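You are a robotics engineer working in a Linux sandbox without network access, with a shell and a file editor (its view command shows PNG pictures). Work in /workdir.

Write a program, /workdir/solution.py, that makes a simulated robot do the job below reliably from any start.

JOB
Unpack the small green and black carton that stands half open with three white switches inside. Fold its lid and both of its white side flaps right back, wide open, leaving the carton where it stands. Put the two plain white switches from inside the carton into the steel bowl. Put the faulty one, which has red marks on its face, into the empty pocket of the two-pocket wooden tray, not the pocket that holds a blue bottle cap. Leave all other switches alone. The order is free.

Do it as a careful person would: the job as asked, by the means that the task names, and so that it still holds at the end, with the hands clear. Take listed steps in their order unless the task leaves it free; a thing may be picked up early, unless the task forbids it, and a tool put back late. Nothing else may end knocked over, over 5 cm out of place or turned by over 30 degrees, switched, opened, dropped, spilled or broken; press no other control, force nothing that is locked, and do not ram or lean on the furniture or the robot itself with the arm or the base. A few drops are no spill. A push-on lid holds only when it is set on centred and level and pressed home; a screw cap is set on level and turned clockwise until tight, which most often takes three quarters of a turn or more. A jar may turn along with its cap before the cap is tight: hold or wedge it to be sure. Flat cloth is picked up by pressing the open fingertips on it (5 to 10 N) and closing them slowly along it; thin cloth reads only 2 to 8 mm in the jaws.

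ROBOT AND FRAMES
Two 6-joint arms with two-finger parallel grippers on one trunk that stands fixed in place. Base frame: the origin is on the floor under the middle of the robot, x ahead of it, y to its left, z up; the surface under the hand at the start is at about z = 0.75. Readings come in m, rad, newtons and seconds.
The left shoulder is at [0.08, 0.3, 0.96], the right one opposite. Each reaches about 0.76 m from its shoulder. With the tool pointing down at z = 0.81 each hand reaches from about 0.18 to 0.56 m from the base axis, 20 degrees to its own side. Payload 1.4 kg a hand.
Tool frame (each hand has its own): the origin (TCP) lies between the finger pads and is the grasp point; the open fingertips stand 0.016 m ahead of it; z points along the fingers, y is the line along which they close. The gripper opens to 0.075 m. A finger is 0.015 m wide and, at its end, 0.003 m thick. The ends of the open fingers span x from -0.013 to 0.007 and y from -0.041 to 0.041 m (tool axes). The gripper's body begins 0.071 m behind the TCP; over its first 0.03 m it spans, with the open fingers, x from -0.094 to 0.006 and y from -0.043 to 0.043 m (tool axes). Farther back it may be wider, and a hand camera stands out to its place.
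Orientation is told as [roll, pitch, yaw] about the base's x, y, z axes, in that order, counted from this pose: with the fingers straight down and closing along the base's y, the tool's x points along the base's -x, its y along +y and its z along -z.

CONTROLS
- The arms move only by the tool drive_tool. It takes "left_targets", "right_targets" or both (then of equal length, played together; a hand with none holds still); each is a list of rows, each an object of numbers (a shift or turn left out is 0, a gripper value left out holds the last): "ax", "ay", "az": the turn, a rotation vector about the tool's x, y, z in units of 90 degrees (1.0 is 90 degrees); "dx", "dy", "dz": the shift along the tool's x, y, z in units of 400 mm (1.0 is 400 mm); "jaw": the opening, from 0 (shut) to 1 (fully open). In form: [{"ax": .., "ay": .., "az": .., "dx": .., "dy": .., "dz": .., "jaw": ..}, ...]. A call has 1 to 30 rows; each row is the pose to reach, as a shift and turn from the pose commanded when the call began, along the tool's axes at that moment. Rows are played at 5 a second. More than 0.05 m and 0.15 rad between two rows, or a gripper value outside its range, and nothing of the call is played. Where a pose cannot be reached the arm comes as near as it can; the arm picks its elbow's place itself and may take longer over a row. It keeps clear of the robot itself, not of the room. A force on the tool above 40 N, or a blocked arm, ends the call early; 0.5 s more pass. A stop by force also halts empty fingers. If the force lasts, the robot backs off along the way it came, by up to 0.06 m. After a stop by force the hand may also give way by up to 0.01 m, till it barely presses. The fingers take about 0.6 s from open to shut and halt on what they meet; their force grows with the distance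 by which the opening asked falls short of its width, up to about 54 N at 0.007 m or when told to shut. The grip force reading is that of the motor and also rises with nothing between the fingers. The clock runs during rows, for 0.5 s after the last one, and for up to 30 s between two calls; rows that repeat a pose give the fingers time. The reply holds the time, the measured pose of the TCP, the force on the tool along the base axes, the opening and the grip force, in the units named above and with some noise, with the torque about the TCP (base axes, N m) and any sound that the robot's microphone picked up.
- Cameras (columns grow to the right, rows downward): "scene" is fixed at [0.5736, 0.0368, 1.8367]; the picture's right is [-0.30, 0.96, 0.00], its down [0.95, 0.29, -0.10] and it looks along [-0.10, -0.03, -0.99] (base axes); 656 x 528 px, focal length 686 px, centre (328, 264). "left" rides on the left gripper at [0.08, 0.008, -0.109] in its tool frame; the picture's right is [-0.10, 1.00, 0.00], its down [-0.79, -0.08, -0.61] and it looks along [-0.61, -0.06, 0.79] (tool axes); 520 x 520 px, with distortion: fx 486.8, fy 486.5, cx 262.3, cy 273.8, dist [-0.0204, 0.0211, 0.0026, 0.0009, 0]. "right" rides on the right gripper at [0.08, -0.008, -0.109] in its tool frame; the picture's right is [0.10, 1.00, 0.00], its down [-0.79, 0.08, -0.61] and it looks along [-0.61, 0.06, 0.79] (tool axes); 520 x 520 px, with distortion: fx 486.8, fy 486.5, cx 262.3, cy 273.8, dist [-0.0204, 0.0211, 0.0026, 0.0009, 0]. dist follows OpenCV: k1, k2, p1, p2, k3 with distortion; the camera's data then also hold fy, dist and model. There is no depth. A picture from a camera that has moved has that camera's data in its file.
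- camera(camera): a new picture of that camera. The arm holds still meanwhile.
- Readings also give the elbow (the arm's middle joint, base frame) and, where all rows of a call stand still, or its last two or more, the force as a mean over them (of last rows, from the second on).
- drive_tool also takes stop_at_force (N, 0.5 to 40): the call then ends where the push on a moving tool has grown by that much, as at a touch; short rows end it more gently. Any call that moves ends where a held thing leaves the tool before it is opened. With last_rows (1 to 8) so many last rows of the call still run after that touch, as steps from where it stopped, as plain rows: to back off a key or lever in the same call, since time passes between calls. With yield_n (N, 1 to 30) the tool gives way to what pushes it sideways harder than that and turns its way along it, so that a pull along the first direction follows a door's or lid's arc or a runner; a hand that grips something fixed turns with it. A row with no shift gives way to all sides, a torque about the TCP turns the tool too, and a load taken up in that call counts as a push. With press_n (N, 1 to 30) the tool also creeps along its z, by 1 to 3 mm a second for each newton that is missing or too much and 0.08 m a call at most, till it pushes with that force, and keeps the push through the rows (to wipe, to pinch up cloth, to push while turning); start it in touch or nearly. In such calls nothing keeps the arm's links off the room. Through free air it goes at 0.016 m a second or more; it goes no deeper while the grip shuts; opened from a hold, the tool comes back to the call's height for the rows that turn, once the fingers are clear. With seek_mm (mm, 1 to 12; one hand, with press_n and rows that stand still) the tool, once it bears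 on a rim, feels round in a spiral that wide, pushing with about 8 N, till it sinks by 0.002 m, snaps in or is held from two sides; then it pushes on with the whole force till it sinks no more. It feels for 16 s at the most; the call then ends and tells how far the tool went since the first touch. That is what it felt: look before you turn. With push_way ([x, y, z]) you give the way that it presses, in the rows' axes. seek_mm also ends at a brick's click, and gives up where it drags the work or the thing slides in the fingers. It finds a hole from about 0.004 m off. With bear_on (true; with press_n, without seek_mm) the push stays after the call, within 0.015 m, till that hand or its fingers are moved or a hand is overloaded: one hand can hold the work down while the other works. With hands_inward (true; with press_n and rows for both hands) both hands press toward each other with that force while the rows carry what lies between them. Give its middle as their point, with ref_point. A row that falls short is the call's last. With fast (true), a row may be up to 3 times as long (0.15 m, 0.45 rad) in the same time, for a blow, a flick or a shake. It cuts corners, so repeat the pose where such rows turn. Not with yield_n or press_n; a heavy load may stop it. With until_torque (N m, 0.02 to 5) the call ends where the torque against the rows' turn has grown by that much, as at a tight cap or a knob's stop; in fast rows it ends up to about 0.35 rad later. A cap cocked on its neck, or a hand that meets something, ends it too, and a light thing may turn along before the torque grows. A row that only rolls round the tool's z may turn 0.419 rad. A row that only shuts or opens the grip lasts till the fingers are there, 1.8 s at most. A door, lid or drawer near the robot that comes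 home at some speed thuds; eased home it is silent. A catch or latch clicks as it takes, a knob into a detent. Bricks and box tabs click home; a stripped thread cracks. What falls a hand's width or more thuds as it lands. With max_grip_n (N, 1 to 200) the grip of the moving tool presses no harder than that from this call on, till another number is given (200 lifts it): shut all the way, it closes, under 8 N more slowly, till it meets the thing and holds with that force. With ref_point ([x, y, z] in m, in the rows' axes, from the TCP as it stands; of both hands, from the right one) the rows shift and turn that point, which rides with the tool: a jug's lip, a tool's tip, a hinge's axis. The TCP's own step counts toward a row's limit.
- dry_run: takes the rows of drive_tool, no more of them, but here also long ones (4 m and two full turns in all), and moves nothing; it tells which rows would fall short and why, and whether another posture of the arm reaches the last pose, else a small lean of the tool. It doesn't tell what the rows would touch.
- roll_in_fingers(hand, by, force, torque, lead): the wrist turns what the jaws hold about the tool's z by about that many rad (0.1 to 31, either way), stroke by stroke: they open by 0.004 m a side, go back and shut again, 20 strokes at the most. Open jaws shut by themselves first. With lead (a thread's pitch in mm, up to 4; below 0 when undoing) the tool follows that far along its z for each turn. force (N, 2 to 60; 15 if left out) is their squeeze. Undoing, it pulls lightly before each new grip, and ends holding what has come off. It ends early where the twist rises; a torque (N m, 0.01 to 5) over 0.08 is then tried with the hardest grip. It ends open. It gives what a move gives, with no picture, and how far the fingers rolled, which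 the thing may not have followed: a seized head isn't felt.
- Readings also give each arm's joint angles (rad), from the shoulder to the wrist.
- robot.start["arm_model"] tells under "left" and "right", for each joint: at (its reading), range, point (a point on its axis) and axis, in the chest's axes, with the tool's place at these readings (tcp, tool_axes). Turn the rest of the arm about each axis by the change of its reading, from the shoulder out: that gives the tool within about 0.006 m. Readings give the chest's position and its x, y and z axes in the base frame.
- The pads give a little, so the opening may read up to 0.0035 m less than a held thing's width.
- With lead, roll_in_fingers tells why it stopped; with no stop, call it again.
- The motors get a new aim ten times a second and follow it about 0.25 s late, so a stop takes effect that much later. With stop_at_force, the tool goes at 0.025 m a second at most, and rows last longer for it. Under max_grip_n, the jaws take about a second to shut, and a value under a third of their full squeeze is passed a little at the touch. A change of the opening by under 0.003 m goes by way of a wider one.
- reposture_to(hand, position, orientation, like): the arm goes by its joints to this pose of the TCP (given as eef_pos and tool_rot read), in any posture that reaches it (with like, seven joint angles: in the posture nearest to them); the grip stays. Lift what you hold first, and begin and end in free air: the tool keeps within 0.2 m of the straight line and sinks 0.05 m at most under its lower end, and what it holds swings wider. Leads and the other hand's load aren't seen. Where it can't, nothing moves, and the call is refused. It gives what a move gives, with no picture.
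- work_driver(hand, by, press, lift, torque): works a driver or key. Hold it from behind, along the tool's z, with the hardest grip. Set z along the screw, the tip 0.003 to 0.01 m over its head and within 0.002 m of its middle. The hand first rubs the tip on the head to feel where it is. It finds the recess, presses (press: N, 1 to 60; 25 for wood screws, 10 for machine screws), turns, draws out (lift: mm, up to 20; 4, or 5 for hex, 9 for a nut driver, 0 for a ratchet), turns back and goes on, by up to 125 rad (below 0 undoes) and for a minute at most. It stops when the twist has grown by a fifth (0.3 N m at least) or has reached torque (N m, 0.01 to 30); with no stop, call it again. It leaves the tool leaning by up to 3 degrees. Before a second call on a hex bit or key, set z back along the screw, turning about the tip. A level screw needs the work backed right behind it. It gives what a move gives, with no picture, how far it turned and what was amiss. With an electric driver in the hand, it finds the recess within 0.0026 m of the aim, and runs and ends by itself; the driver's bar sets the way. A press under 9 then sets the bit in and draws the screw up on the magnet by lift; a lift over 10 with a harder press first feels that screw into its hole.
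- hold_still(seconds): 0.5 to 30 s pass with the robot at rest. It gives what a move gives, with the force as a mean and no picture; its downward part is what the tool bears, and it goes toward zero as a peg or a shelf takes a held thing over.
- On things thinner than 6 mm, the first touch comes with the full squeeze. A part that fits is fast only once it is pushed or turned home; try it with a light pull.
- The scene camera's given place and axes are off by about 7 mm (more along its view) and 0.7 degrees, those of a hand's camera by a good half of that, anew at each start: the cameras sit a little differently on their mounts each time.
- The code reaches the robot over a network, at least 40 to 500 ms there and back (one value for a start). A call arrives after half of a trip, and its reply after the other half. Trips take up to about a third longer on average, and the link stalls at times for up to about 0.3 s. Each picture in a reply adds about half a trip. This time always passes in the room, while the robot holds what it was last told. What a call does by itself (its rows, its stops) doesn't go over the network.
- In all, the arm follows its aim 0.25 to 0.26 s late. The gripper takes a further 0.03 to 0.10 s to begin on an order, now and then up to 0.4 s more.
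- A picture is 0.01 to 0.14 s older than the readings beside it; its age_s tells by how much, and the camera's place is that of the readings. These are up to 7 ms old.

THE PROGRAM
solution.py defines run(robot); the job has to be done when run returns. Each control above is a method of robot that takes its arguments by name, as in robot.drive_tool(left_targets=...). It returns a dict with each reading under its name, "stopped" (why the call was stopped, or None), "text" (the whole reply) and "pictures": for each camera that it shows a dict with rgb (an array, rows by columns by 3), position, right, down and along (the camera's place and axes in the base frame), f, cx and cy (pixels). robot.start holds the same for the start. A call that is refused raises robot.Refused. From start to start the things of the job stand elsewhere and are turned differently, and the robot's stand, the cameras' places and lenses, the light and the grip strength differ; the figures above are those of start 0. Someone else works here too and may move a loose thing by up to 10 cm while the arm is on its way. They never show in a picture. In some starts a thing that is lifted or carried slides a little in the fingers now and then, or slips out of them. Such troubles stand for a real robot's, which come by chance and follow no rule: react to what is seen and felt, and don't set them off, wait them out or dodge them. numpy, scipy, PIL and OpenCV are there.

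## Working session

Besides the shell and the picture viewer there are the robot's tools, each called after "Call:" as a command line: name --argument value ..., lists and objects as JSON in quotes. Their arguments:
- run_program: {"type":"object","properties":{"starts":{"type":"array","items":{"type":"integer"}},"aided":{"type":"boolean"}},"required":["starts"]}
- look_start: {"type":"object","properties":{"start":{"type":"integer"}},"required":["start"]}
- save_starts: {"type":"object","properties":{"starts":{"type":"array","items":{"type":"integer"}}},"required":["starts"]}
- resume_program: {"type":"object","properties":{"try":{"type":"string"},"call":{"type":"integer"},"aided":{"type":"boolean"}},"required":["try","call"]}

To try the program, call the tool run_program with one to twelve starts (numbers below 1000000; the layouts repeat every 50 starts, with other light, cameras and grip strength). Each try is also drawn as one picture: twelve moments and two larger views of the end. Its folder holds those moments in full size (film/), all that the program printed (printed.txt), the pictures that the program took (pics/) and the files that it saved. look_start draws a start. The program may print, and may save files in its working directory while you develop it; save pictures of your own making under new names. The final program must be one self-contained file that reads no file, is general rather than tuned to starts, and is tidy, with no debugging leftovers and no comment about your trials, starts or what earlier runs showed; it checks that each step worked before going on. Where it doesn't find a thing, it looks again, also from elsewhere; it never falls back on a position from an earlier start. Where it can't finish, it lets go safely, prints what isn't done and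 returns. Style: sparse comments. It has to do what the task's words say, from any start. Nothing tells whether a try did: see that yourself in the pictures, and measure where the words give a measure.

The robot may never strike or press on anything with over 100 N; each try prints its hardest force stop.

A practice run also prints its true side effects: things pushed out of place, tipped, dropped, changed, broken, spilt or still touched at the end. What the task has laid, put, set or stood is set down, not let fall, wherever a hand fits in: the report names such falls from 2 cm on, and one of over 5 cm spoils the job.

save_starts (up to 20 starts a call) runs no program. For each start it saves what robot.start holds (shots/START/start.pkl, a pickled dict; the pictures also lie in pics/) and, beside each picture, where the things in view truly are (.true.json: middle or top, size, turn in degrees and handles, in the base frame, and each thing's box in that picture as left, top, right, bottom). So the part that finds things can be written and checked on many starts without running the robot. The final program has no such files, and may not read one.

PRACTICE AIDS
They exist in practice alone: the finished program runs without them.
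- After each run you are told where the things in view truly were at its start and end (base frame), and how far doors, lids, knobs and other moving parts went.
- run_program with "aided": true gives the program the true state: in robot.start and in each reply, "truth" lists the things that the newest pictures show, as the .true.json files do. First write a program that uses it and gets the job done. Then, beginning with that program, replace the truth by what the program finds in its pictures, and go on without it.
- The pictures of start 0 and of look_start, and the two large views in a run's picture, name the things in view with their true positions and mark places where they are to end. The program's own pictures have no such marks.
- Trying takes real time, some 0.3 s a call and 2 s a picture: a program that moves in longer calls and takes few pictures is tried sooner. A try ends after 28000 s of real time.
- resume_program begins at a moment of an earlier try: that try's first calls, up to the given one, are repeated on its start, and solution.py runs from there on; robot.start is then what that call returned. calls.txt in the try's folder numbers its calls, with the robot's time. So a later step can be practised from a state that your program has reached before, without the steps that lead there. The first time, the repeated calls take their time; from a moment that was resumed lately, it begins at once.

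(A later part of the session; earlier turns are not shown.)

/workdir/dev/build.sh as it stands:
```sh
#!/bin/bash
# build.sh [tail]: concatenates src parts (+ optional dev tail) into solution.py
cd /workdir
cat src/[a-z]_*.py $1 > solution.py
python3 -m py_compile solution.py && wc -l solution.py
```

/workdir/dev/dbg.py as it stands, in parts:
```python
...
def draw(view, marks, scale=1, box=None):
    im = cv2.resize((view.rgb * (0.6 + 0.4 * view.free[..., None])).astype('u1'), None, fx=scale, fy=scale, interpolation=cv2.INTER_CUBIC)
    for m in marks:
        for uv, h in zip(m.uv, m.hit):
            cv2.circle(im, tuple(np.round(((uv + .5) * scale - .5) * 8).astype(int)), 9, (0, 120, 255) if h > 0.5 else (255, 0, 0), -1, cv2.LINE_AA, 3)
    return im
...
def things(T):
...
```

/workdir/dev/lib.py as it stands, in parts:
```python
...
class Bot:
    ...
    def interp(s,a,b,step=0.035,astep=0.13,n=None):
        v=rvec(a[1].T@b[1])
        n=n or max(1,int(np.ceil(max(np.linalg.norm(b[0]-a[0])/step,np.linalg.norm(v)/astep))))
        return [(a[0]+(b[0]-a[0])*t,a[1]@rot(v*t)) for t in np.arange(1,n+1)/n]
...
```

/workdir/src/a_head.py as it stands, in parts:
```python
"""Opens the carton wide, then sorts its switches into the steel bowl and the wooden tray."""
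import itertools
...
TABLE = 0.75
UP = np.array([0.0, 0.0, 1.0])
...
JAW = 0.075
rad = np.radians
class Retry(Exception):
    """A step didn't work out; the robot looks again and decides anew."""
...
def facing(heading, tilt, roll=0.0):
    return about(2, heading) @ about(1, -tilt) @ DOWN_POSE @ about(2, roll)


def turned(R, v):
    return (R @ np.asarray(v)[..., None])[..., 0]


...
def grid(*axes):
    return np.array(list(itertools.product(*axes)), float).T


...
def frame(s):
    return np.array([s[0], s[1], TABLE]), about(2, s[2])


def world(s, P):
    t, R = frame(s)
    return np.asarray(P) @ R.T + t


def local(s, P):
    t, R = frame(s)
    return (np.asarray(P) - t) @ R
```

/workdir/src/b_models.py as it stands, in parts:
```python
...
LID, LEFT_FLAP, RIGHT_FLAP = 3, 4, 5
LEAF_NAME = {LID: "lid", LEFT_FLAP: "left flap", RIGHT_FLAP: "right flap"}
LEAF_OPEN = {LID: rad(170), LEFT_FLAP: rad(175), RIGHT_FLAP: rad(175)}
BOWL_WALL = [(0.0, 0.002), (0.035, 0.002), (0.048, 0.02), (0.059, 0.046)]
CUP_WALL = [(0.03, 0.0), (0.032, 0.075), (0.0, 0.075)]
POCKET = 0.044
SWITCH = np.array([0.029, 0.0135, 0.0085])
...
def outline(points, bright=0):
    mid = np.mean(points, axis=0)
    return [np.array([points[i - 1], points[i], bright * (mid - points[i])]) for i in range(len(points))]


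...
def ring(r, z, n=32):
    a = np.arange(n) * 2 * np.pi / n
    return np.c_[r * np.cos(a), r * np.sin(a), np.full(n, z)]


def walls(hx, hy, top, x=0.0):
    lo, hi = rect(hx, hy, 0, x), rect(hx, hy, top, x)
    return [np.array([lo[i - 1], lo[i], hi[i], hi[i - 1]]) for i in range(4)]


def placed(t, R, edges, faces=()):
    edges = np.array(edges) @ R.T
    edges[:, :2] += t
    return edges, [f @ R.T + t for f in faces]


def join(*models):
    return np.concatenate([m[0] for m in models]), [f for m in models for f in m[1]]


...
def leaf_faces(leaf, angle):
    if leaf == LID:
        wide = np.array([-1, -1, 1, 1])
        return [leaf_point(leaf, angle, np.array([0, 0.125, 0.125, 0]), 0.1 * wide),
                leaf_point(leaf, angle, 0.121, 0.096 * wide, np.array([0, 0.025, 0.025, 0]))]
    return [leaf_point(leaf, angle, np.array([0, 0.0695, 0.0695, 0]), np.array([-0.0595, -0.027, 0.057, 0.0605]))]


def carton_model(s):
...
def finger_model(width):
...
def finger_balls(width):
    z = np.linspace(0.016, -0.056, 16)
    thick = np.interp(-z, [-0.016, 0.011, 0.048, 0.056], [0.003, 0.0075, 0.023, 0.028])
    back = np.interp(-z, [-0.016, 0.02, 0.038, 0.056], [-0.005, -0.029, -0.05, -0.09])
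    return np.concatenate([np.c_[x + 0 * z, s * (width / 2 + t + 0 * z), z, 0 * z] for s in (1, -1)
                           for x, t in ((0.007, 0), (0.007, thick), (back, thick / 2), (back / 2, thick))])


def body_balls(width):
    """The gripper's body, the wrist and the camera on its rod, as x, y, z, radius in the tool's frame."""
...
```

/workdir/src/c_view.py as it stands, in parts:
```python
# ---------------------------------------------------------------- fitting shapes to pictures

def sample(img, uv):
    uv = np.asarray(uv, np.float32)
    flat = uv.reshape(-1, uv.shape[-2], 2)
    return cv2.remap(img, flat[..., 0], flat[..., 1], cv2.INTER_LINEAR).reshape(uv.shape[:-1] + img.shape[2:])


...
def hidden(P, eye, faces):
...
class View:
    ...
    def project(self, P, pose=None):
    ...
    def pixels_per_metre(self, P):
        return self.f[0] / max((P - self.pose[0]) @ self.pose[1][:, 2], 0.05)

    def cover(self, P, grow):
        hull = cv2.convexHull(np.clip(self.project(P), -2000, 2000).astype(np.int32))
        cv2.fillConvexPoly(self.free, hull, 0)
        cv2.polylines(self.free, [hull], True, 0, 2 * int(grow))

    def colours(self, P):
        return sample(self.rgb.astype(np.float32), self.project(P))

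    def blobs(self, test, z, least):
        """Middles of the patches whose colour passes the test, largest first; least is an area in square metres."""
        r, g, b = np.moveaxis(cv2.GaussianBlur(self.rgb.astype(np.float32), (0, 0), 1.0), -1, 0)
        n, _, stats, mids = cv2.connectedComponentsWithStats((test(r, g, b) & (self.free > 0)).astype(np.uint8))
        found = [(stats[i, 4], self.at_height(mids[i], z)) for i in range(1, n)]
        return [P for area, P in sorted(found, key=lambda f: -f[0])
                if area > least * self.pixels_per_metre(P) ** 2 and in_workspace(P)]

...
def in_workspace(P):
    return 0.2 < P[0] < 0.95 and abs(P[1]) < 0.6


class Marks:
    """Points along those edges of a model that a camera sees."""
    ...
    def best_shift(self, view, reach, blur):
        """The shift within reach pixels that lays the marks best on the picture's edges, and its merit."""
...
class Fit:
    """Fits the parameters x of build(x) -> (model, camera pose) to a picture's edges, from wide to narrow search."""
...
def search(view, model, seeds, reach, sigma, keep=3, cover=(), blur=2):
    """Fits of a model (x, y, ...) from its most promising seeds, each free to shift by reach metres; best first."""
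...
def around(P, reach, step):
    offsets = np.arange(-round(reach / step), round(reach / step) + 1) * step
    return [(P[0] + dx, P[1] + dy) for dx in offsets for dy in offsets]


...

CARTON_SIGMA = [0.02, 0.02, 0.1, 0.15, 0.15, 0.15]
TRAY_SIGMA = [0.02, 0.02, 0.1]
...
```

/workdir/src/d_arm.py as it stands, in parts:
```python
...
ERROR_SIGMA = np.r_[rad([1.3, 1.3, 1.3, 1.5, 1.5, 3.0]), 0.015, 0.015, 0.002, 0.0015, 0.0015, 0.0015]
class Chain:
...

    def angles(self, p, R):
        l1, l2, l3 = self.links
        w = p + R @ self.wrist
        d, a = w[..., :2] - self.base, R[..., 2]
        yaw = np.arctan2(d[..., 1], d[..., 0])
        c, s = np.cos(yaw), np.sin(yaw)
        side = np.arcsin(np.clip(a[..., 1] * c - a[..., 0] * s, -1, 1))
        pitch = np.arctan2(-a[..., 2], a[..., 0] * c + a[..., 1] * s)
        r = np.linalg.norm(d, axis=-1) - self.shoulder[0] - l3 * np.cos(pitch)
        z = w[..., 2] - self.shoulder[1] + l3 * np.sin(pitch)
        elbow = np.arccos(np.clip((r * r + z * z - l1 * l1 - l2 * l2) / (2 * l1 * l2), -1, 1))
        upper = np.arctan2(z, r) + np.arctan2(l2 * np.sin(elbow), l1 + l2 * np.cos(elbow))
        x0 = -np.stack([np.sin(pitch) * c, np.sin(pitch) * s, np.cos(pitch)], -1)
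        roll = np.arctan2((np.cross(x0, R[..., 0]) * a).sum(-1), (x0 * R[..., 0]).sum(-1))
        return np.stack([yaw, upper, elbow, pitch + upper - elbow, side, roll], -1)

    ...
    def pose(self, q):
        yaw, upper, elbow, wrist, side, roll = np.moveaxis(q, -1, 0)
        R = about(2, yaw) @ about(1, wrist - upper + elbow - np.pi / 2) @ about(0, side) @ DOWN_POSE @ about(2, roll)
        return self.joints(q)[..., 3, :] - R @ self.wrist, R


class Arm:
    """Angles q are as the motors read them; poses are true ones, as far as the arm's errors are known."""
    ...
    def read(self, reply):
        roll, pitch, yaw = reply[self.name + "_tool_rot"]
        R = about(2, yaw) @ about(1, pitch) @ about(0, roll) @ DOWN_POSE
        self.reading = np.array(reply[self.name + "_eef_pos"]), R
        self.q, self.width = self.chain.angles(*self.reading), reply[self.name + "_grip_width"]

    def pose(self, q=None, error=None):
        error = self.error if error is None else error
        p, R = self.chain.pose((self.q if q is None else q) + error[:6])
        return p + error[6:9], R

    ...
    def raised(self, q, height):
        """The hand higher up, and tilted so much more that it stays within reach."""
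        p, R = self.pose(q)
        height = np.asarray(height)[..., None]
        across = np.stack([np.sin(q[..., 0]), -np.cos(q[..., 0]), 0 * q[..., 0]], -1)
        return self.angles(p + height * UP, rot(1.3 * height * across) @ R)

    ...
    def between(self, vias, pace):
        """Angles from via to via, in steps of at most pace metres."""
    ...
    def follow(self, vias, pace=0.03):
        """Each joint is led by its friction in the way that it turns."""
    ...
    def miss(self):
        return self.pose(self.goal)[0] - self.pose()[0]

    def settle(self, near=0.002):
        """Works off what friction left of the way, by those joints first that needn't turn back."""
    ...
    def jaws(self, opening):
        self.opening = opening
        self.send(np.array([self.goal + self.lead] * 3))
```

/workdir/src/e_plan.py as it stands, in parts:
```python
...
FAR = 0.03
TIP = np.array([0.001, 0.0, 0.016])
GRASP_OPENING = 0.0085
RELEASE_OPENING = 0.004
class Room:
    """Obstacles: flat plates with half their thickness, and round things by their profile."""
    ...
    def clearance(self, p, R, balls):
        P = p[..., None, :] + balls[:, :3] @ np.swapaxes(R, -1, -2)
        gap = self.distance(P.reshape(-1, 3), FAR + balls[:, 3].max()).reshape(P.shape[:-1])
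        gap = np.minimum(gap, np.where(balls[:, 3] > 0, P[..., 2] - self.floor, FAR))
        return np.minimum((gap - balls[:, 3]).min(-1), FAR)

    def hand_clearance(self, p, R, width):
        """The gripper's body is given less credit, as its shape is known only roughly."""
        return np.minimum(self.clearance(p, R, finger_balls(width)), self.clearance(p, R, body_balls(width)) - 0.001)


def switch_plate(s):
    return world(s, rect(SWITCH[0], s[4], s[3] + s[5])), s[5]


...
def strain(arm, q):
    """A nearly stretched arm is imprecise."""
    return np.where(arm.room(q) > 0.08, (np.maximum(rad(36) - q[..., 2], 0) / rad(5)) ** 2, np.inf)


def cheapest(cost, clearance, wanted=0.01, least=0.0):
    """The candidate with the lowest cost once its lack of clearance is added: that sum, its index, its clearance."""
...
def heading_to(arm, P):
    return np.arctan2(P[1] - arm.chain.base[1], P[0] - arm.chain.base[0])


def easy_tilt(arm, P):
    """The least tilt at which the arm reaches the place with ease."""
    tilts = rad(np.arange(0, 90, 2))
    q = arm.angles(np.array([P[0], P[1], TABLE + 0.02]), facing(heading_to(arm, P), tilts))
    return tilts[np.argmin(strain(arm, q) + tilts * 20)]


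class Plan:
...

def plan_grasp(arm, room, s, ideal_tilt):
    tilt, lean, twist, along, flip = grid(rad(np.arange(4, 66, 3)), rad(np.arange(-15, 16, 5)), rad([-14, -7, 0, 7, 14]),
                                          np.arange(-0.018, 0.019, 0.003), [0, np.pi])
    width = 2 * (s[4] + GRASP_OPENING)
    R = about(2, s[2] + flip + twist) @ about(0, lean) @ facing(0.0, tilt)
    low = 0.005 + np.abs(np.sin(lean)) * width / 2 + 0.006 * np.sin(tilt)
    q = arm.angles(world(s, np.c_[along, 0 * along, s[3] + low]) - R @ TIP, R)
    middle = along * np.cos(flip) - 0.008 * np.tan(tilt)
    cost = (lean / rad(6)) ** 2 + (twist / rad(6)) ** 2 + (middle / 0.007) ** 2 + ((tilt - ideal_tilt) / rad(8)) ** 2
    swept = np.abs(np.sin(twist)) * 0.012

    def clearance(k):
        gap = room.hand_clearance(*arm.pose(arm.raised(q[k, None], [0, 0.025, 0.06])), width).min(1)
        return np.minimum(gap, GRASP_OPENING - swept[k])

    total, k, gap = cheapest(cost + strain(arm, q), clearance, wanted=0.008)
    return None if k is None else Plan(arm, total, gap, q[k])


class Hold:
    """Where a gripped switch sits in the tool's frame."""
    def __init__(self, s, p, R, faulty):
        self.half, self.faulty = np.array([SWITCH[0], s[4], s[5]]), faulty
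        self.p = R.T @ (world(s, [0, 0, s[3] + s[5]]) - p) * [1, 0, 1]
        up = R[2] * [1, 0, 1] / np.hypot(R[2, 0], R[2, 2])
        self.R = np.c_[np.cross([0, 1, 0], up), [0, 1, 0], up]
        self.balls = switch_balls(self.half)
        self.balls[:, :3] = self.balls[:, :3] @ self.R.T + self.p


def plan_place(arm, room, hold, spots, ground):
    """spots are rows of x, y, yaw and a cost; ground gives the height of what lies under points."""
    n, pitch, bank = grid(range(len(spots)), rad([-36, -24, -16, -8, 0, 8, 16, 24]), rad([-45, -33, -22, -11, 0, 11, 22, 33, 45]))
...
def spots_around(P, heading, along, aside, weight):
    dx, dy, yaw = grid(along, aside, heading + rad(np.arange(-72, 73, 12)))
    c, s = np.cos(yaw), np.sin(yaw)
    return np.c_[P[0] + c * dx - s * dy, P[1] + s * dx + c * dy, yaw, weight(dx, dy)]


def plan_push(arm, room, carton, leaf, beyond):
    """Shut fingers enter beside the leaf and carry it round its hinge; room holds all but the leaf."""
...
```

View /workdir/view/a.png

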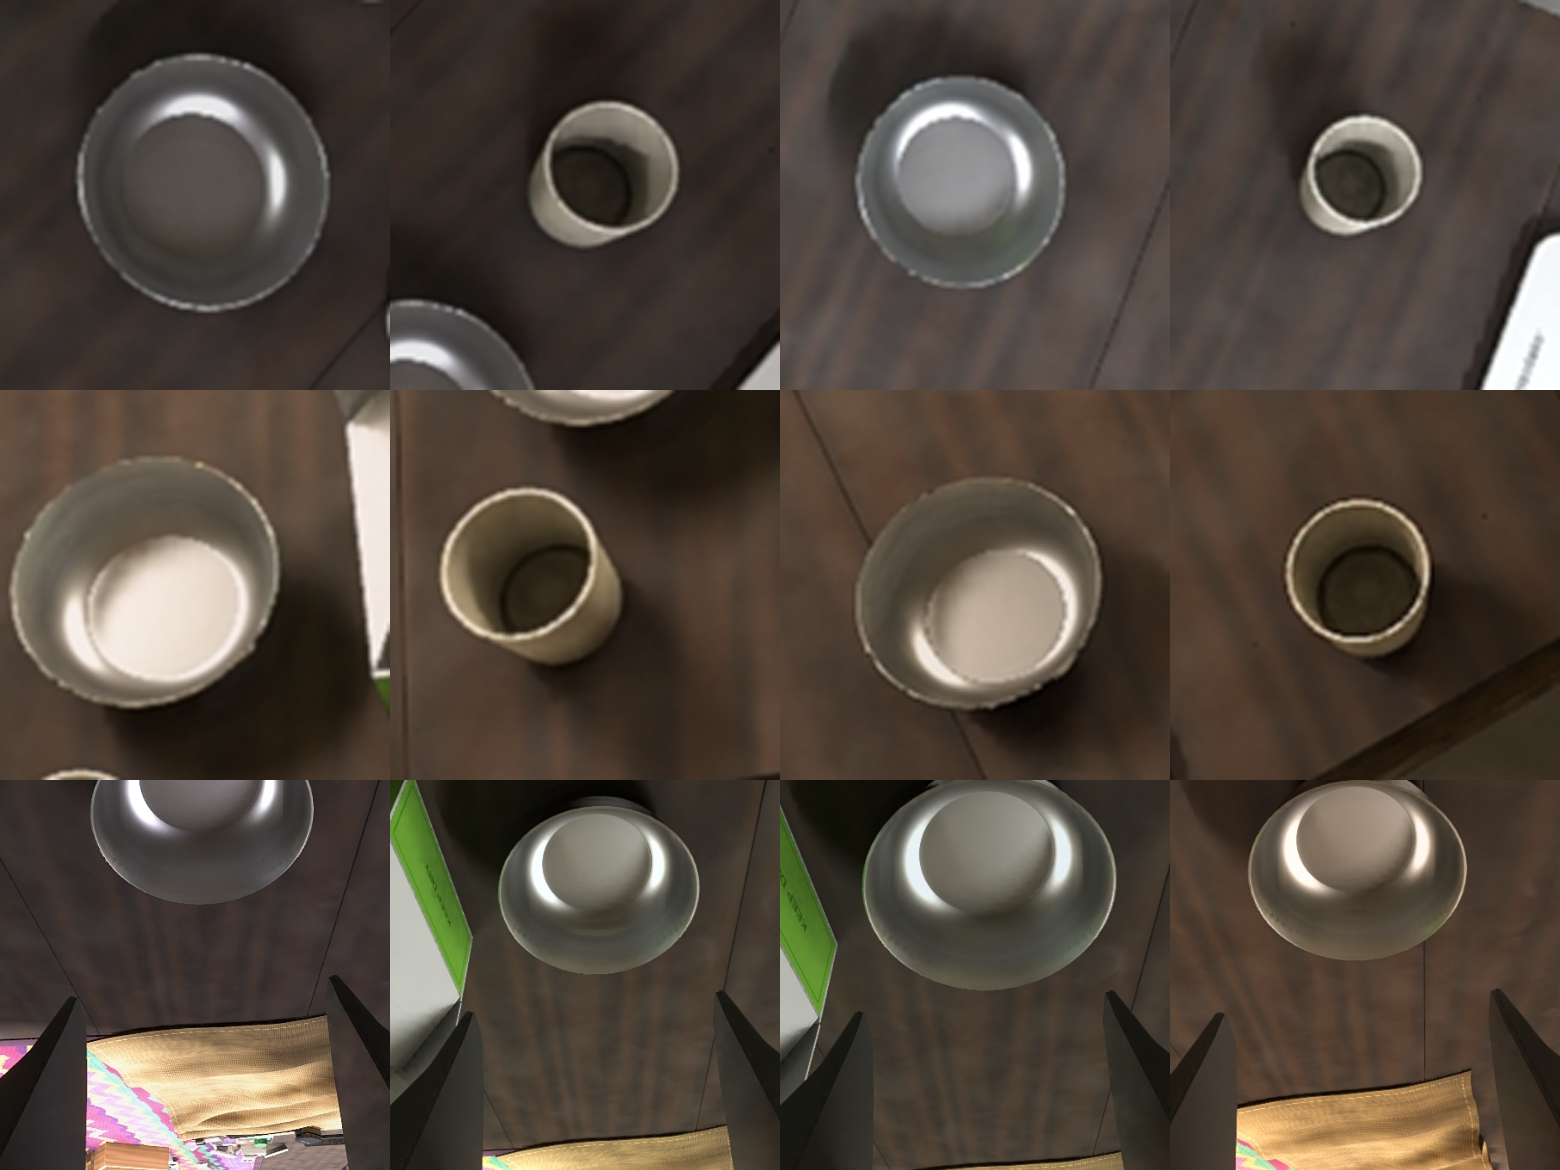

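```bash
cd /workdir && python3 - <<'E'
s=open('src/c_view.py').read()
a=s.index("CARTON_SIGMA =")
s=s[:a]+'''def leaf_marks(view, s, leaf):
    edges = [e for f in leaf_faces(leaf, s[leaf]) for e in outline(f)[1:]]
    return Marks(view, (placed(*frame(s), edges)[0], carton_model(s)[1]), spacing=5)


def scan_leaf(view, s, leaf):
    """The angle at which the most of the leaf's outline lies on edges of the picture."""
    def merit(angle):
        marks = leaf_marks(view, np.r_[s[:leaf], angle, s[leaf + 1:]], leaf)
        return marks.best_shift(view, 1, 2)[0] * np.sqrt(len(marks.uv)) - 0.3 * abs(angle - s[leaf])
    return max(np.linspace(rad(15), LEAF_OPEN[leaf], 64), key=merit)


def find_carton(view, known):
    last = known.get("carton")
    if last is None:
        seeds = [(*xy, a, *HALF_OPEN) for P in view.blobs(is_green, TABLE + 0.16, 8e-4)[:2]
                 for xy in around(P, 0.07, 0.07) for a in rad(np.arange(0, 360, 8))]
    else:
        seeds = [(*xy, last[2] + a, *last[3:]) for xy in around(last, 0.08, 0.08) for a in rad(np.arange(-35, 36, 7))]
    return search(view, carton_model, seeds, 0.05, SIGMA["carton"], blur=3)


def find_tray(view, known):
    """The tray is the two-pocket frame around a blue cap."""
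    seeds = [(P[0] + POCKET * np.cos(a), P[1] + POCKET * np.sin(a), a)
             for P in view.blobs(is_blue, TABLE + 0.02, 2e-4)[:4] for a in rad(np.arange(0, 360, 6))]
    return search(view, tray_model, seeds, 0.03, SIGMA["tray"])


def find_round(view, model):
    seeds = [(*xy, 0) for xy in around((0.58, 0.0), 0.55, 0.11) if in_workspace(xy)]
    return [fit for fit in search(view, model, seeds, 0.06, SIGMA["bowl"], keep=8) if fit.marks.share > 0.5]


def ring_colour(view, s, radius, height):
    return np.median(view.colours(world(s, ring(radius, height))), axis=0)


def find_bowl(view, known):
    def is_steel(s):
        inner, outer = ring_colour(view, s, 0.048, 0.046), ring_colour(view, s, 0.075, 0.046)
        return inner.min() > 0.6 * inner.max() and inner.sum() > 1.1 * outer.sum()
    return [fit for fit in find_round(view, bowl_model) if is_steel(fit.x)]


def find_cup(view, known):
    def is_cup(s):
        rim, inner = ring_colour(view, s, 0.03, 0.075), ring_colour(view, s, 0.008, 0.02)
        apart = "bowl" not in known or np.linalg.norm(s[:2] - known["bowl"][:2]) > 0.06
        return apart and rim.min() > 0.5 * rim.max() and rim.sum() > 1.3 * inner.sum()
    return [fit for fit in find_round(view, cup_model) if is_cup(fit.x)]


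def distinct(fits, apart):
    kept = []
    for fit in fits:
        if all(np.linalg.norm(fit.x[:2] - other.x[:2]) > apart for other in kept):
            kept.append(fit)
    return kept


def redness(view, s, cover):
    """How much redder than the plate's middle the places of the crosses look."""
    def red(points):
        P = world(s, np.c_[points, np.full(len(points), s[3] + 2 * s[5])])
        seen = ~hidden(P, view.pose[0], cover) & (sample(view.free, view.project(P)) > 0.99)
        c = view.colours(P)[seen] + 1
        return np.log(c[:, 0] / c[:, 1]) if seen.mean() > 0.8 else None
    patch = grid(np.linspace(-0.003, 0.003, 5), np.linspace(-0.003, 0.003, 5)).T
    plain = red(grid(np.linspace(-0.005, 0.005, 5), np.linspace(-0.005, 0.005, 5)).T)
    corners = [red(patch + corner) for corner in grid([-0.0226, 0.0226], [-0.0075, 0.0075]).T]
    corners = [c.mean() for c in corners if c is not None]
    return np.mean(corners) - np.median(plain) if corners and plain is not None else 0.0


MODEL = {"carton": carton_model, "tray": tray_model, "bowl": bowl_model, "cup": cup_model}
FINDER = {"carton": find_carton, "tray": find_tray, "bowl": find_bowl, "cup": find_cup}
SIGMA = {"carton": [0.02, 0.02, 0.1, 0, 0, 0], "tray": [0.02, 0.02, 0.1], "bowl": [0.02, 0.02, 0], "cup": [0.02, 0.02, 0],
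         "switch": [0.01, 0.01, 0.2, 0, 0, 0]}


'''
s=s.replace('''    def cover(self, P, grow):''','''    def mask(self, P, grow):''')
open('src/c_view.py','w').write(s)
s=open('src/b_models.py').read()
s=s.replace("BOWL_WALL =","HALF_OPEN = rad([86, 65, 65])\nBOWL_WALL =")
open('src/b_models.py','w').write(s)
s=open('src/e_plan.py').read()
s=s.replace('''def plan_grasp(''','''def plan_view(arm, room, P, distance, lowest):
    """A pose from which the hand camera looks down steeply at P, past the fingers."""
    heading, tilt, off, back = grid(rad(np.arange(-30, 31, 10)), rad(np.arange(8, 61, 4)), rad([20, 25, 30, 35]), [1, 1.15, 1.3])
    R = facing(heading_to(arm, P) + heading, tilt)
    p = P - turned(R, CAMERA + (distance * back)[:, None] * np.c_[-np.sin(off), 0 * off, np.cos(off)])
    q = arm.angles(p, R)
    cost = strain(arm, q) + ((tilt + off - rad(34)) / rad(7)) ** 2 + ((heading + heading_to(arm, P) / 2) / rad(12)) ** 2
    cost = np.where(p[:, 2] > lowest, cost + ((off - rad(26)) / rad(6)) ** 2 + ((back - 1) / 0.2) ** 2, np.inf)
    total, k, gap = cheapest(cost, lambda k: room.hand_clearance(p[k], R[k], JAW), wanted=FAR, least=0.015)
    return None if k is None else Plan(arm, total, gap, q[k])


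def plan_grasp(''')
s=s.replace("GRASP_OPENING = ","CAMERA = np.array([0.08, 0.0, -0.109])\nGRASP_OPENING = ",1)
open('src/e_plan.py','w').write(s)
E
cat > src/f_job.py <<'E'
# ---------------------------------------------------------------- the job

DRIFT = np.r_[rad([0.1, 0.15, 0.15, 0.2, 0.2, 0.25]), 0.0007, 0.0007, 0.0005, 0.0001, 0.0001, 0.0001]
RED = 0.07


def best_of(plans, what):
    plans = [plan for plan in plans if plan]
    if not plans:
        raise Retry(f"no safe way to {what}")
    return min(plans, key=lambda plan: plan.cost)


class Job:
    def __init__(self, robot):
        self.robot, self.rng = robot, np.random.default_rng(0)
        self.left, self.right = self.arms = Arm(robot, "left"), Arm(robot, "right")
        self.things, self.scores = {}, {}
        self.loose, self.in_bowl, self.in_tray = [], [], []
        self.opened, self.aligned = set(), set()
        self.holds = {}

    # ------------------------------------------------------------ moving

    def room(self, without=None, floor=TABLE):
        plates, rounds = [switch_plate(s) for s in self.loose + self.in_bowl if s is not without], []
        if "carton" in self.things:
            s = self.things["carton"]
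            leaves = [f for leaf in LEAF_NAME if leaf is not without for f in leaf_faces(leaf, s[leaf])]
            plates += [(world(s, f), 0.001) for f in walls(0.0615, 0.099, 0.065) + leaves]
        if "tray" in self.things:
            s = self.things["tray"]
            plates += [(world(s, f), 0.0045) for f in walls(0.0905, 0.047, 0.051)] + [(world(s, walls(0, 0.047, 0.05)[0]), 0.003)]
        for name, profile in (("bowl", BOWL_WALL), ("cup", CUP_WALL)):
            if name in self.things:
                rounds.append((self.things[name], profile))
        return Room(plates, rounds, floor)

    def travel(self, arm, q):
        """Goes to q over the lowest level at which the way is clear."""
        room, hold = self.room(floor=TABLE + 0.02), self.holds.get(arm)
        ends = np.array([arm.goal, q])
        heights = arm.pose(ends)[0][:, 2]
        for level in np.arange(heights.min(), 1.1, 0.015):
            vias = [*arm.raised(ends, np.maximum(level - heights, 0)), q]
            p, R = arm.pose(arm.between([arm.goal, *vias], 0.012))
            gap = room.hand_clearance(p, R, arm.width)
            if hold:
                gap = np.minimum(gap, room.clearance(p, R, hold.balls))
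            if gap.min() > min(0.018, gap[0], gap[-1]) - 0.002:
                break
        arm.follow(vias, 0.022 if hold else 0.035)

    def park(self, arm, aside=0.0):
        q = arm.chain.angles(np.array([0.27 - aside, arm.side * (0.4 + aside), 1.0]), facing(arm.side * (0.35 + 4 * aside), 0.26))
        if np.abs(arm.goal - q).max() > 0.01:
            self.travel(arm, q)

    # ------------------------------------------------------------ looking

    def scene_view(self):
        view = View(self.robot.camera(camera="scene")["pictures"]["scene"])
        cube = grid([-1, 1], [-1, 1], [-1, 1]).T
        for arm in self.arms:
            p, R = arm.pose()
            joints = arm.chain.joints(arm.q + arm.error[:6]) + arm.error[6:9]
            for a, b in zip(joints, joints[1:]):
                view.mask(np.r_[a + 0.03 * cube, b + 0.03 * cube], 6)
            balls = body_balls(arm.width)
            view.mask(p + np.r_[finger_balls(arm.width), balls[balls[:, 0] < 0]][:, :3] @ R.T, 12)
            view.mask(p + balls[balls[:, 0] >= 0, :3] @ R.T, 12)
        return view

    def tool_view(self, arm, pic=None):
        """A picture of the hand camera, with the camera's pose in the tool's frame."""
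        view = View(pic or self.robot.camera(camera=arm.name)["pictures"][arm.name])
        p, R = arm.reading
        view.pose = R.T @ (view.pose[0] - p), R.T @ view.pose[1]
        return view

    def find_mount(self, arm):
        """The outline of the fingers tells how the camera sits on the hand."""
        def fitted(view):
            model = finger_model(arm.width)
            shift = Marks(view, model).best_shift(view, 30, 3)[1]
            x = -view.pose[1] @ np.r_[shift / view.pixels_per_metre(np.zeros(3)), 0]
            return Fit(view, lambda x: (model, (view.pose[0] + x, view.pose[1])), x, [0.004] * 3, [12, 10, 8, 6, 4, 3, 3],
                       prior=np.zeros(3), spacing=4)

        fits = [fitted(self.tool_view(arm, self.robot.start["pictures"][arm.name]))]
        arm.follow([arm.raised(arm.goal, 0.1)])
        if fits[0].score < 0.75:
            arm.follow([arm.angles(np.array([0.4, arm.side * 0.4, 1.08]), facing(arm.side * 0.26, 1.2))])
            fits.append(fitted(self.tool_view(arm)))
        best = max(fits, key=lambda fit: fit.score)
        if best.score > 0.5:
            arm.error[9:] = best.x

    def hand_view(self, arm):
        view = self.tool_view(arm)
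        view.mount = view.pose
        view.pose = view.mount[0] + arm.error[9:], view.mount[1]
        fingers = finger_balls(arm.width)[:, :3]
        for part in (fingers[fingers[:, 1] >= 0], fingers[fingers[:, 1] <= 0], grid([-0.094, 0.008], [-0.07, 0.07], [-0.06, -0.075]).T):
            view.mask(part, 10)
        if arm in self.holds:
            view.mask(self.holds[arm].balls[:, :3], 25)
        view.pose = arm.camera(view.mount, arm.error)
        return view

    def align(self, arm, view, name, sigma, anew=False):
        """Fits the arm's errors and a thing's place together to a picture of the hand camera."""
        error, doubt = arm.error.copy(), arm.doubt + np.diag(DRIFT ** 2)
        if anew:
            error[:9], doubt = 0, np.diag(ERROR_SIGMA ** 2)
        root, s, sigma = np.linalg.cholesky(doubt), self.things[name], np.array(sigma)
        n = 12 + len(s)

        def build(z):
            return MODEL[name](s + sigma * z[12:]), arm.camera(view.mount, error + root @ z[:12])

        def centre(z):
            return view.project(world(s + sigma * z[12:], 0.05 * UP), arm.camera(view.mount, error + root @ z[:12]))

        def shifted(z, reach):
            merit, duv = Marks(view, *build(z), spacing=10, margin=30).best_shift(view, reach, 3)
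            J = np.array([centre(z + 0.01 * d) - centre(z) for d in np.eye(n)]).T * 100
            return merit, z + np.linalg.pinv(J) @ duv

        seeds = np.r_[np.zeros((1, n)), self.rng.normal(size=(40 if anew else 6, n))]
        rough = sorted((shifted(z, 120 if anew else 30) for z in seeds), key=lambda r: -r[0])[:3 if anew else 2]
        loose = np.r_[np.ones(12), sigma > 0]
        fit = max((Fit(view, build, shifted(z, 15)[1], loose, [12, 9, 6, 4, 3, 2.5], prior=np.zeros(n)) for _, z in rough),
                  key=lambda f: f.score)
        self.note("align", arm, view, name, fit, s + sigma * fit.x[12:])
        if fit.score < 0.5 or fit.marks.hit.sum() < 25 or np.linalg.norm(fit.x) > 7:
            return False
        posterior = np.linalg.inv(fit.information + np.eye(len(fit.information)))[:12, :12]
        arm.error, arm.doubt = error + root @ fit.x[:12], root @ posterior @ root.T
        self.things[name] = s + sigma * fit.x[12:]
        view.pose = arm.camera(view.mount, arm.error)
        return True

    def note(self, *what):
        pass

    def align_carton(self, arm, view, anew=False):
        """The loose switches keep their places relative to the carton."""
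        before = self.things["carton"]
        if not self.align(arm, view, "carton", [0.0015, 0.0015, 0.012, 0.07, 0.07, 0.07], anew):
            return False
        after = self.things["carton"]
        for s in self.loose:
            s[:3] = *world(after, local(before, frame(s)[0]))[:2], s[2] + after[2] - before[2]
        return True

    def look_at(self, arm, P, distance):
        """Brings the hand camera over P, and makes sure of the arm's errors by the carton."""
        if arm not in self.aligned and distance < 0.3:
            self.look_at(arm, world(self.things["carton"], 0.06 * UP), 0.3)
        lowest = TABLE + (0.12 if arm in self.aligned else 0.24)
        self.travel(arm, best_of([plan_view(arm, self.room(), P, distance, lowest)], "take a look").q)
        view = self.hand_view(arm)
        if not self.align_carton(arm, view, arm not in self.aligned):
            self.aligned.discard(arm)
            raise Retry(f"the {arm.name} hand doesn't see the carton where it was")
        self.aligned.add(arm)
        return view

    def track(self, view, name):
        """Whether the thing is seen, at its last place or another."""
        fits = []
        if name in self.things:
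            fits = search(view, MODEL[name], [self.things[name]], 0.008, SIGMA[name])
        if not fits or fits[0].score < 0.75 * self.scores[name]:
            fits = sorted(fits + FINDER[name](view, self.things)[:1], key=lambda fit: -fit.score)
        self.note("track", view, name, fits)
        if not fits or fits[0].score < 0.42 or fits[0].marks.share < 0.25:
            return False
        self.things[name], self.scores[name] = fits[0].x, fits[0].score
        return True

    def survey(self):
        missing = list(MODEL)
        for aside in (0.0, 0.08):
            for arm in self.arms:
                self.park(arm, aside)
            view = self.scene_view()
            missing = [name for name in missing if not self.track(view, name)]
            if not missing:
                break
        if set(missing) - {"cup"}:
            raise Retry("can't see the " + " or the ".join(missing))
        return view

    def cover(self):
        return [f for name in ("carton", "tray") for f in MODEL[name](self.things[name])[1]]

    def find_switches(self, view):
        c = self.things["carton"]
        seeds = [(*world(c, (x, y, 0))[:2], c[2] + a, 0.002, *SWITCH[1:]) for x in (-0.025, 0, 0.025)
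                 for y in np.linspace(-0.075, 0.075, 7) for a in rad(np.arange(0, 180, 15))]
        seeds += [(*s[:2], s[2] + a, *s[3:]) for s in self.relayed for a in rad(np.arange(0, 180, 15))]
        fits = distinct(search(view, switch_model, seeds, 0.014, SIGMA["switch"], keep=16, cover=self.cover(), blur=1), 0.022)
        self.note("switches", view, fits)
        return [fit.x for fit in fits if fit.score > 0.45 and fit.marks.share > 0.4]

    # ------------------------------------------------------------ the carton

    def check_leaves(self, arm):
        """Measures the lid and the flap on this arm's side."""
        view = self.look_at(arm, world(self.things["carton"], (0.03, arm.side * 0.04, 0.06)), 0.3)
        leaves = (LID, LEFT_FLAP if arm is self.left else RIGHT_FLAP)
        for leaf in leaves:
            self.things["carton"][leaf] = scan_leaf(view, self.things["carton"], leaf)
        self.align_carton(arm, view)
        self.opened -= set(leaves)
        self.opened |= {leaf for leaf in leaves if self.things["carton"][leaf] > LEAF_OPEN[leaf] - rad(5)}

    def open_leaf(self, leaf):
        def plan(arms, beyond):
            room = self.room(without=leaf)
            return best_of([plan_push(arm, room, self.things["carton"], leaf, beyond) for arm in arms], "open the " + LEAF_NAME[leaf])

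        arm = plan({LEFT_FLAP: [self.left], RIGHT_FLAP: [self.right], LID: self.arms}[leaf], 0).arm
        self.check_leaves(arm)
        for beyond in (0.001, 0.003, 0.006):
            if leaf in self.opened:
                return
            arm.opening = 0.0
            self.travel(arm, arm.raised(plan([arm], beyond).q[0], 0.06))
            if not self.align_carton(arm, self.hand_view(arm)):
                raise Retry("the carton isn't where it was")
            q = plan([arm], beyond).q
            arm.follow([*arm.raised(q[0], [0.06, 0.03]), *q], 0.012)
            arm.settle()
            self.note("pushed", arm, leaf)
            self.things["carton"][leaf] = LEAF_OPEN[leaf]
            arm.follow([arm.raised(arm.goal, 0.04)], 0.02)
            arm.opening = JAW
            self.check_leaves(arm)

    # ------------------------------------------------------------ the switches

    def pick(self, arm, s, faulty, tilt):
        def plan():
            return best_of([plan_grasp(arm, self.room(without=s), s, tilt)], "grasp the switch")

        view = self.look_at(arm, world(s, (s[3] + 0.017) * UP), 0.24)
        seeds = [s + (0, 0, a, 0, 0, 0) for a in rad([-10, 0, 10])]
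        fit = search(view, switch_model, seeds, 0.012, SIGMA["switch"], cover=self.cover())[0]
        self.note("close", view, fit, s, redness(view, fit.x, self.cover()))
        if fit.score < 0.4:
            raise Retry("the switch isn't where it was")
        s[:] = fit.x
        arm.opening = 2 * (s[4] + GRASP_OPENING)
        self.travel(arm, arm.raised(plan().q, 0.08))
        if not self.align_carton(arm, self.hand_view(arm)):
            raise Retry("the carton isn't where it was")
        grasp = plan()
        q = grasp.q
        arm.follow(arm.raised(q, [0.08, 0.055, 0.03, 0.015, 0]), 0.012)
        arm.settle()
        self.note("at switch", arm, grasp)
        arm.jaws(0.0)
        hold = Hold(s, *arm.pose(), faulty)
        if not hold.fits(arm.width):
            raise Retry("the fingers missed the switch")
        self.holds[arm] = hold
        self.loose = [other for other in self.loose if other is not s]
        self.relayed = [other for other in self.relayed if np.linalg.norm(other[:2] - s[:2]) > 0.03]
        arm.follow(arm.raised(q, [0.015, 0.03, 0.055, 0.09]), 0.012)

    def plan_for(self, arm, target):
        hold, room = self.holds[arm], self.room()
        if target == "bowl":
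            s = self.things["bowl"]
            aside, weight = [-0.018, -0.012, 0.012, 0.018], lambda dx, dy: ((np.abs(dy) - 0.018) / 0.003) ** 2
            if self.in_bowl:
                aside, weight = np.arange(-0.028, 0.029, 0.004), lambda dx, dy: 0 * dx
            spots = spots_around(s, heading_to(arm, s), [-0.006, 0, 0.006, 0.012], aside, weight)
            return plan_place(arm, room, hold, spots, lambda P: TABLE + np.interp(
                np.linalg.norm(P - s[:2], axis=-1), *np.transpose(BOWL_WALL), right=0.1))
        if target == "tray":
            P = world(self.things["tray"], (POCKET, 0, 0))
            heading = (self.things["tray"][2] + np.pi / 4) % (np.pi / 2) - np.pi / 4
            spots = spots_around(P, heading, np.arange(-0.008, 0.009, 0.002), [-0.002, 0, 0.002], lambda dx, dy: 0 * dx)
            return plan_place(arm, room, hold, spots, lambda P: np.full(P.shape[:-1], TABLE + 0.005))
        c = self.things["carton"]
        spots = np.array([(*world(c, (-0.112, y, 0))[:2], c[2], ((y - 0.06) / 0.03) ** 2) for y in np.arange(-0.04, 0.081, 0.02)])
        return plan_place(arm, room, hold, spots, lambda P: np.full(P.shape[:-1], TABLE))

    def put(self, arm, target):
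        def plan():
            return best_of([self.plan_for(arm, target)], "put the switch down at the " + target)

        self.travel(arm, arm.raised(plan().q, 0.075))
        view = self.hand_view(arm)
        if target == "table":
            seen = self.align_carton(arm, view)
        else:
            seen = self.align(arm, view, target, [0.006, 0.006, 0.025 * (target == "tray")])
        if not seen:
            raise Retry(f"the {target} isn't where it was")
        place = plan()
        arm.follow(arm.raised(place.q, [0.07, 0.045, 0.02, 0.008, -0.001]), 0.01)
        arm.settle(0.003)
        self.note("at place", arm, place)
        if not self.holds[arm].fits(arm.width):
            raise Retry("the switch has left the fingers")
        arm.jaws(2 * (self.holds.pop(arm).half[1] + RELEASE_OPENING))
        {"bowl": self.in_bowl, "tray": self.in_tray, "table": self.relayed}[target].append(place.lie)
        arm.follow(arm.raised(place.q, [0.008, 0.02, 0.045, 0.075]), 0.012)
        arm.opening = JAW

    def next_switch(self, view):
        wanted = 3 - len(self.in_bowl) - len(self.in_tray)
        self.loose = self.find_switches(view)[:wanted]
        if not self.loose:
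            raise Retry("can't see a switch")
        if not self.in_tray:
            red = [redness(view, s, self.cover()) for s in self.loose]
            self.note("red", red)
            s = self.loose[np.argmax(red)]
            self.pick(self.right, s, True, rad(27))
            return self.put(self.right, "tray")
        tilt = np.clip(easy_tilt(self.left, self.things["bowl"]), rad(27), rad(48))
        plans = [(plan_grasp(self.left, self.room(without=s), s, tilt), s) for s in self.loose]
        plan, s = min(plans, key=lambda pair: pair[0].cost if pair[0] else np.inf)
        if plan and plan.cost < 15 and plan.gap > 0.004:
            self.pick(self.left, s, False, tilt)
            return self.put(self.left, "bowl")
        self.pick(self.right, s, False, rad(35))
        self.put(self.right, "table")

    def recover(self):
        for arm in self.arms:
            if arm in self.holds and not self.holds[arm].fits(arm.width):
                del self.holds[arm]
            if arm not in self.holds and arm.opening < arm.width:
                arm.jaws(min(arm.width + 2 * RELEASE_OPENING, JAW))
            low = TABLE + 0.11 - arm.pose()[0][2]
            if low > 0:
                arm.follow(arm.raised(arm.goal, [low / 3, 2 * low / 3, low]), 0.012)

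    def step(self):
        view = self.survey()
        for arm, hold in list(self.holds.items()):
            return self.put(arm, "tray" if hold.faulty else "bowl" if arm is self.left else "table")
        for leaf in (LEFT_FLAP, RIGHT_FLAP, LID):
            if leaf not in self.opened:
                return self.open_leaf(leaf)
        if len(self.in_bowl) + len(self.in_tray) < 3:
            return self.next_switch(view)
        return True

    def run(self):
        self.relayed = []
        for arm in self.arms:
            self.find_mount(arm)
        troubles = 0
        while troubles < 4:
            try:
                if self.step():
                    return print("Done.")
            except Retry as trouble:
                print("Looking again:", trouble)
                troubles += 1
                self.recover()


def run(robot):
    Job(robot).run()
E
python3 - <<'E'
s=open('/workdir/src/d_arm.py').read()
s=s.replace('''    def angles(self, p, R):
        return self.chain''','''    def camera(self, mount, error):
        p, R = self.pose(error=error)
        return p + R @ (mount[0] + error[9:]), R @ mount[1]

    def angles(self, p, R):
        return self.chain''')
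s=s.replace('''        p, R = self.pose(q)
        height = np.asarray(height)[..., None]''','''        p, R = self.pose(q)
        height = np.asarray(height, float)[..., None]''')
open('/workdir/src/d_arm.py','w').write(s)
s=open('/workdir/src/e_plan.py').read()
s=s.replace('''        self.balls[:, :3] = self.balls[:, :3] @ self.R.T + self.p
''','''        self.balls[:, :3] = self.balls[:, :3] @ self.R.T + self.p

    def fits(self, width):
        return -0.006 < width - 2 * self.half[1] < 0.004
''')
open('/workdir/src/e_plan.py','w').write(s)
E
cat > dev/tail.py <<'E'


# ======== development hooks
import sys, pickle, time, traceback
sys.path.insert(0, '/workdir/dev')
import dbg
_run = run
class Spy:
    def __init__(s, r): s.r = r; s.start = r.start; s.log = [('start', {}, r.start)]; s.truth = r.start.get('truth'); s.Refused = r.Refused; s.t = 0; s.last = r.start
    def __getattr__(s, n):
        def f(**k):
            r = getattr(s.r, n)(**k); s.log.append((n, k, r))
            if r.get('truth'): s.truth = r['truth']
            if n != 'camera': s.last = r
            return r
        return f
def run(robot):
    spy = Spy(robot); t0 = time.process_time(); out = open('notes.txt', 'w'); dbg.install(globals(), spy, out)
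    try: _run(spy)
    finally:
        pickle.dump(spy.log, open('log.pkl', 'wb')); out.close(); print('cpu', round(time.process_time() - t0))
E
cat >> dev/dbg.py <<'E'
def install(G, spy, out, images='dbg'):
    import os; os.makedirs(images, exist_ok=True)
    def P(*a): print(f"[{len(spy.log)-1} t{spy.last['t']:.0f}]", *a, file=out, flush=True)
    def mm(x): return (np.array(x) * 1e3).round(1).tolist()
    def dg(x): return np.degrees(x).round(1).tolist()
    def T(): return things(spy.truth or [])
    def sws(): return [(t['name'][:3], t['centre'], t.get('yaw'), t.get('tilt')) for t in T()['sw']]
    def save(view, marks, tag): cv2.imwrite(f'{images}/{len(spy.log)-1:03}_{tag}.jpg', draw(view, marks)[:, :, ::-1], [1, 92])
    def note(job, kind, *a):
        if kind == 'align':
            arm, view, name, fit, s = a; t = T().get(name)
            P('align', arm.name, name, f'sc {fit.score:.2f} n {len(fit.marks.uv)} |z| {np.linalg.norm(fit.x):.1f} moved', mm((s - job.things[name])[:2]), 'ang', dg(s[2:]), 'true', dg(t[2:]) if t is not None else '')
            save(view, [fit.marks], name)
        elif kind == 'track':
            view, name, fits = a; t = T().get(name)
            P('track', name, [(round(f.score, 2), round(f.marks.share, 2), mm(f.x[:2] - t[:2]) if t is not None else mm(f.x[:2]), dg(f.x[2])) for f in fits])
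        elif kind == 'switches':
            view, fits = a
            P('switches', [(round(f.score, 2), round(f.marks.share, 2), mm(f.x[:2]), dg(f.x[2])) for f in fits[:6]], sws()); save(view, [f.marks for f in fits[:5]], 'sw')
        elif kind == 'close':
            view, fit, s, red = a
            P('close', round(fit.score, 2), round(fit.marks.share, 2), 'moved', mm((fit.x - s)[:2]), dg((fit.x - s)[2]), 'red', round(red, 3)); save(view, [fit.marks], 'close')
        elif kind in ('at switch', 'at place'):
            arm, plan = a; R = arm.pose()[1]
            P(kind, arm.name, f'cost {plan.cost:.1f} gap {plan.gap*1e3:.1f} tilt {np.degrees(np.arccos(-R[2,2])):.0f} elbow {np.degrees(arm.q[2]):.0f} miss', mm(arm.miss()), 'F', spy.last[arm.name + '_contact_force'], 'w', arm.width, getattr(plan, 'info', ''), mm(plan.lie[[0, 1, 3]]) if hasattr(plan, 'lie') else '')
        elif kind == 'pushed':
            arm, leaf = a; R = arm.pose()[1]
            P('pushed', arm.name, leaf, f'tilt {np.degrees(np.arccos(-R[2,2])):.0f} elbow {np.degrees(arm.q[2]):.0f} miss', mm(arm.miss()), 'err', dg(arm.error[:6]), mm(arm.error[6:]))
        else: P(kind, *[np.round(x, 3) if isinstance(x, (list, np.ndarray, float)) else x for x in a])
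    G['Job'].note = note
    def pr(*a, **k):
        if out is not __import__('sys').stdout: print(*a, **k)
        P('>>>', *a)
    G['print'] = pr
E
dev/build.sh dev/tail.py
```

```text
1227 solution.py
```

Call:
run_program --starts '[0]' --aided true

```text
start 0: the program crashed; ended at 230 s after 90 calls; force stops 0; side effects: none; picture: runs/012_start0/film.png
truly, at the start (base frame, m): small pale green carton lid middle [0.566, 0.015, 0.885], turned to 86.1 degrees (shut 0.0, open 170.0); small pale green carton left flap middle [0.517, 0.1, 0.842], turned to 64.9 degrees (shut 0.0, open 175.0); small pale green carton right flap middle [0.517, -0.07, 0.842], turned to 64.9 degrees (shut 0.0, open 175.0); red-crossed returned switch middle [0.51, 0.015, 0.76], turned 180.0 degrees; divided wooden tray near part top [0.514, -0.245, 0.755], turned -180.0 degrees; piano switch middle [0.51, 0.065, 0.76], turned 180.0 degrees; steel bowl middle [0.635, 0.283, 0.773], turned 0.0 degrees; piano switch middle [0.51, -0.035, 0.76], turned 180.0 degrees; plastic cup middle [0.39, 0.245, 0.788], turned -180.0 degrees; blue bottle cap middle [0.422, -0.245, 0.763], turned -180.0 degrees; divided wooden tray middle [0.47, -0.245, 0.777], turned -180.0 degrees; kitchen scale middle [0.45, 0.475, 0.759], turned -180.0 degrees; yellow duster middle [0.575, -0.454, 0.757], its own corners [[0.681, -0.378, 0.751], [0.46, -0.36, 0.753], [0.469, -0.536, 0.751], [0.653, -0.554, 0.751]], 67% lying open; piano switch rocker middle [0.51, 0.065, 0.771], turned to 0.0 degrees (shut 0.0, open 10.0); piano switch rocker middle [0.51, -0.035, 0.771], turned to 0.0 degrees (shut 0.0, open 10.0); piano switch rocker middle [0.51, 0.015, 0.771], turned to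 0.0 degrees (shut 0.0, open 10.0)
truly, at the end (base frame, m): small pale green carton lid middle [0.641, 0.014, 0.829], turned to 170.0 degrees (shut 0.0, open 170.0); small pale green carton left flap middle [0.518, 0.146, 0.816], turned to 175.0 degrees (shut 0.0, open 175.0); small pale green carton right flap middle [0.517, -0.117, 0.816], turned to 175.0 degrees (shut 0.0, open 175.0); red-crossed returned switch middle [0.515, -0.246, 0.763], turned -179.0 degrees; divided wooden tray near part top [0.514, -0.245, 0.755], turned -180.0 degrees; piano switch middle [0.639, 0.264, 0.765], turned -161.0 degrees; steel bowl middle [0.635, 0.283, 0.773], turned 0.0 degrees; piano switch middle [0.633, 0.3, 0.765], turned -170.0 degrees; plastic cup middle [0.39, 0.245, 0.788], turned -180.0 degrees; kitchen scale middle [0.45, 0.475, 0.759], turned -180.0 degrees; blue bottle cap middle [0.422, -0.245, 0.763], turned -180.0 degrees; divided wooden tray middle [0.47, -0.245, 0.777], turned -180.0 degrees; piano switch rocker middle [0.515, -0.246, 0.774], turned to 0.0 degrees (shut 0.0, open 10.0); yellow duster middle [0.575, -0.454, 0.757], its own corners [[0.681, -0.378, 0.751], [0.46, -0.36, 0.753], [0.469, -0.536, 0.751], [0.653, -0.554, 0.751]], 67% lying open; piano switch rocker middle [0.633, 0.3, 0.776], turned to 0.0 degrees (shut 0.0, open 10.0)
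truly, parts that move: small pale green carton lid turns from 0 (shut) to 170 (open) degrees: 86.1 at the start, 86.1 to 170 on the way, 170 at the end; small pale green carton left flap turns from 0 (shut) to 175 (open) degrees: 64.9 at the start, 64.9 to 175 on the way, 175 at the end; small pale green carton right flap turns from 0 (shut) to 175 (open) degrees: 64.9 at the start, 64.9 to 175 on the way, 175 at the end; piano switch rocker turns from 0 (shut) to 10 (open) degrees: 0 at the start, 0 to 0 on the way, -0 at the end; piano switch rocker turns from 0 (shut) to 10 (open) degrees: 0 at the start, 0 to 0 on the way, 0 at the end; piano switch rocker turns from 0 (shut) to 10 (open) degrees: 0 at the start, 0 to 0 on the way, 0 at the end; piano switch rocker turns from 0 (shut) to 10 (open) degrees: 0 at the start, 0 to 0 on the way, 0 at the end; piano switch rocker turns from 0 (shut) to 10 (open) degrees: 0 at the start, 0 to 0 on the way, 0 at the end
Done.
cpu 26
Traceback (most recent call last):
  File "solution.py", line 1227, in run
    pickle.dump(spy.log, open('log.pkl', 'wb')); out.close(); print('cpu', round(time.process_time() - t0))
                                                              ~~~~~^^^^^^^^^^^^^^^^^^^^^^^^^^^^^^^^^^^^^^^^
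  File "/workdir/dev/dbg.py", line 59, in pr
    P('>>>', *a)
    ~^^^^^^^^^^^
  File "/workdir/dev/dbg.py", line 29, in P
    def P(*a): print(f"[{len(spy.log)-1} t{spy.last['t']:.0f}]", *a, file=out, flush=True)
               ~~~~~^^^^^^^^^^^^^^^^^^^^^^^^^^^^^^^^^^^^^^^^^^^^^^^^^^^^^^^^^^^^^^^^^^^^^^
ValueError: I/O operation on closed file.
```

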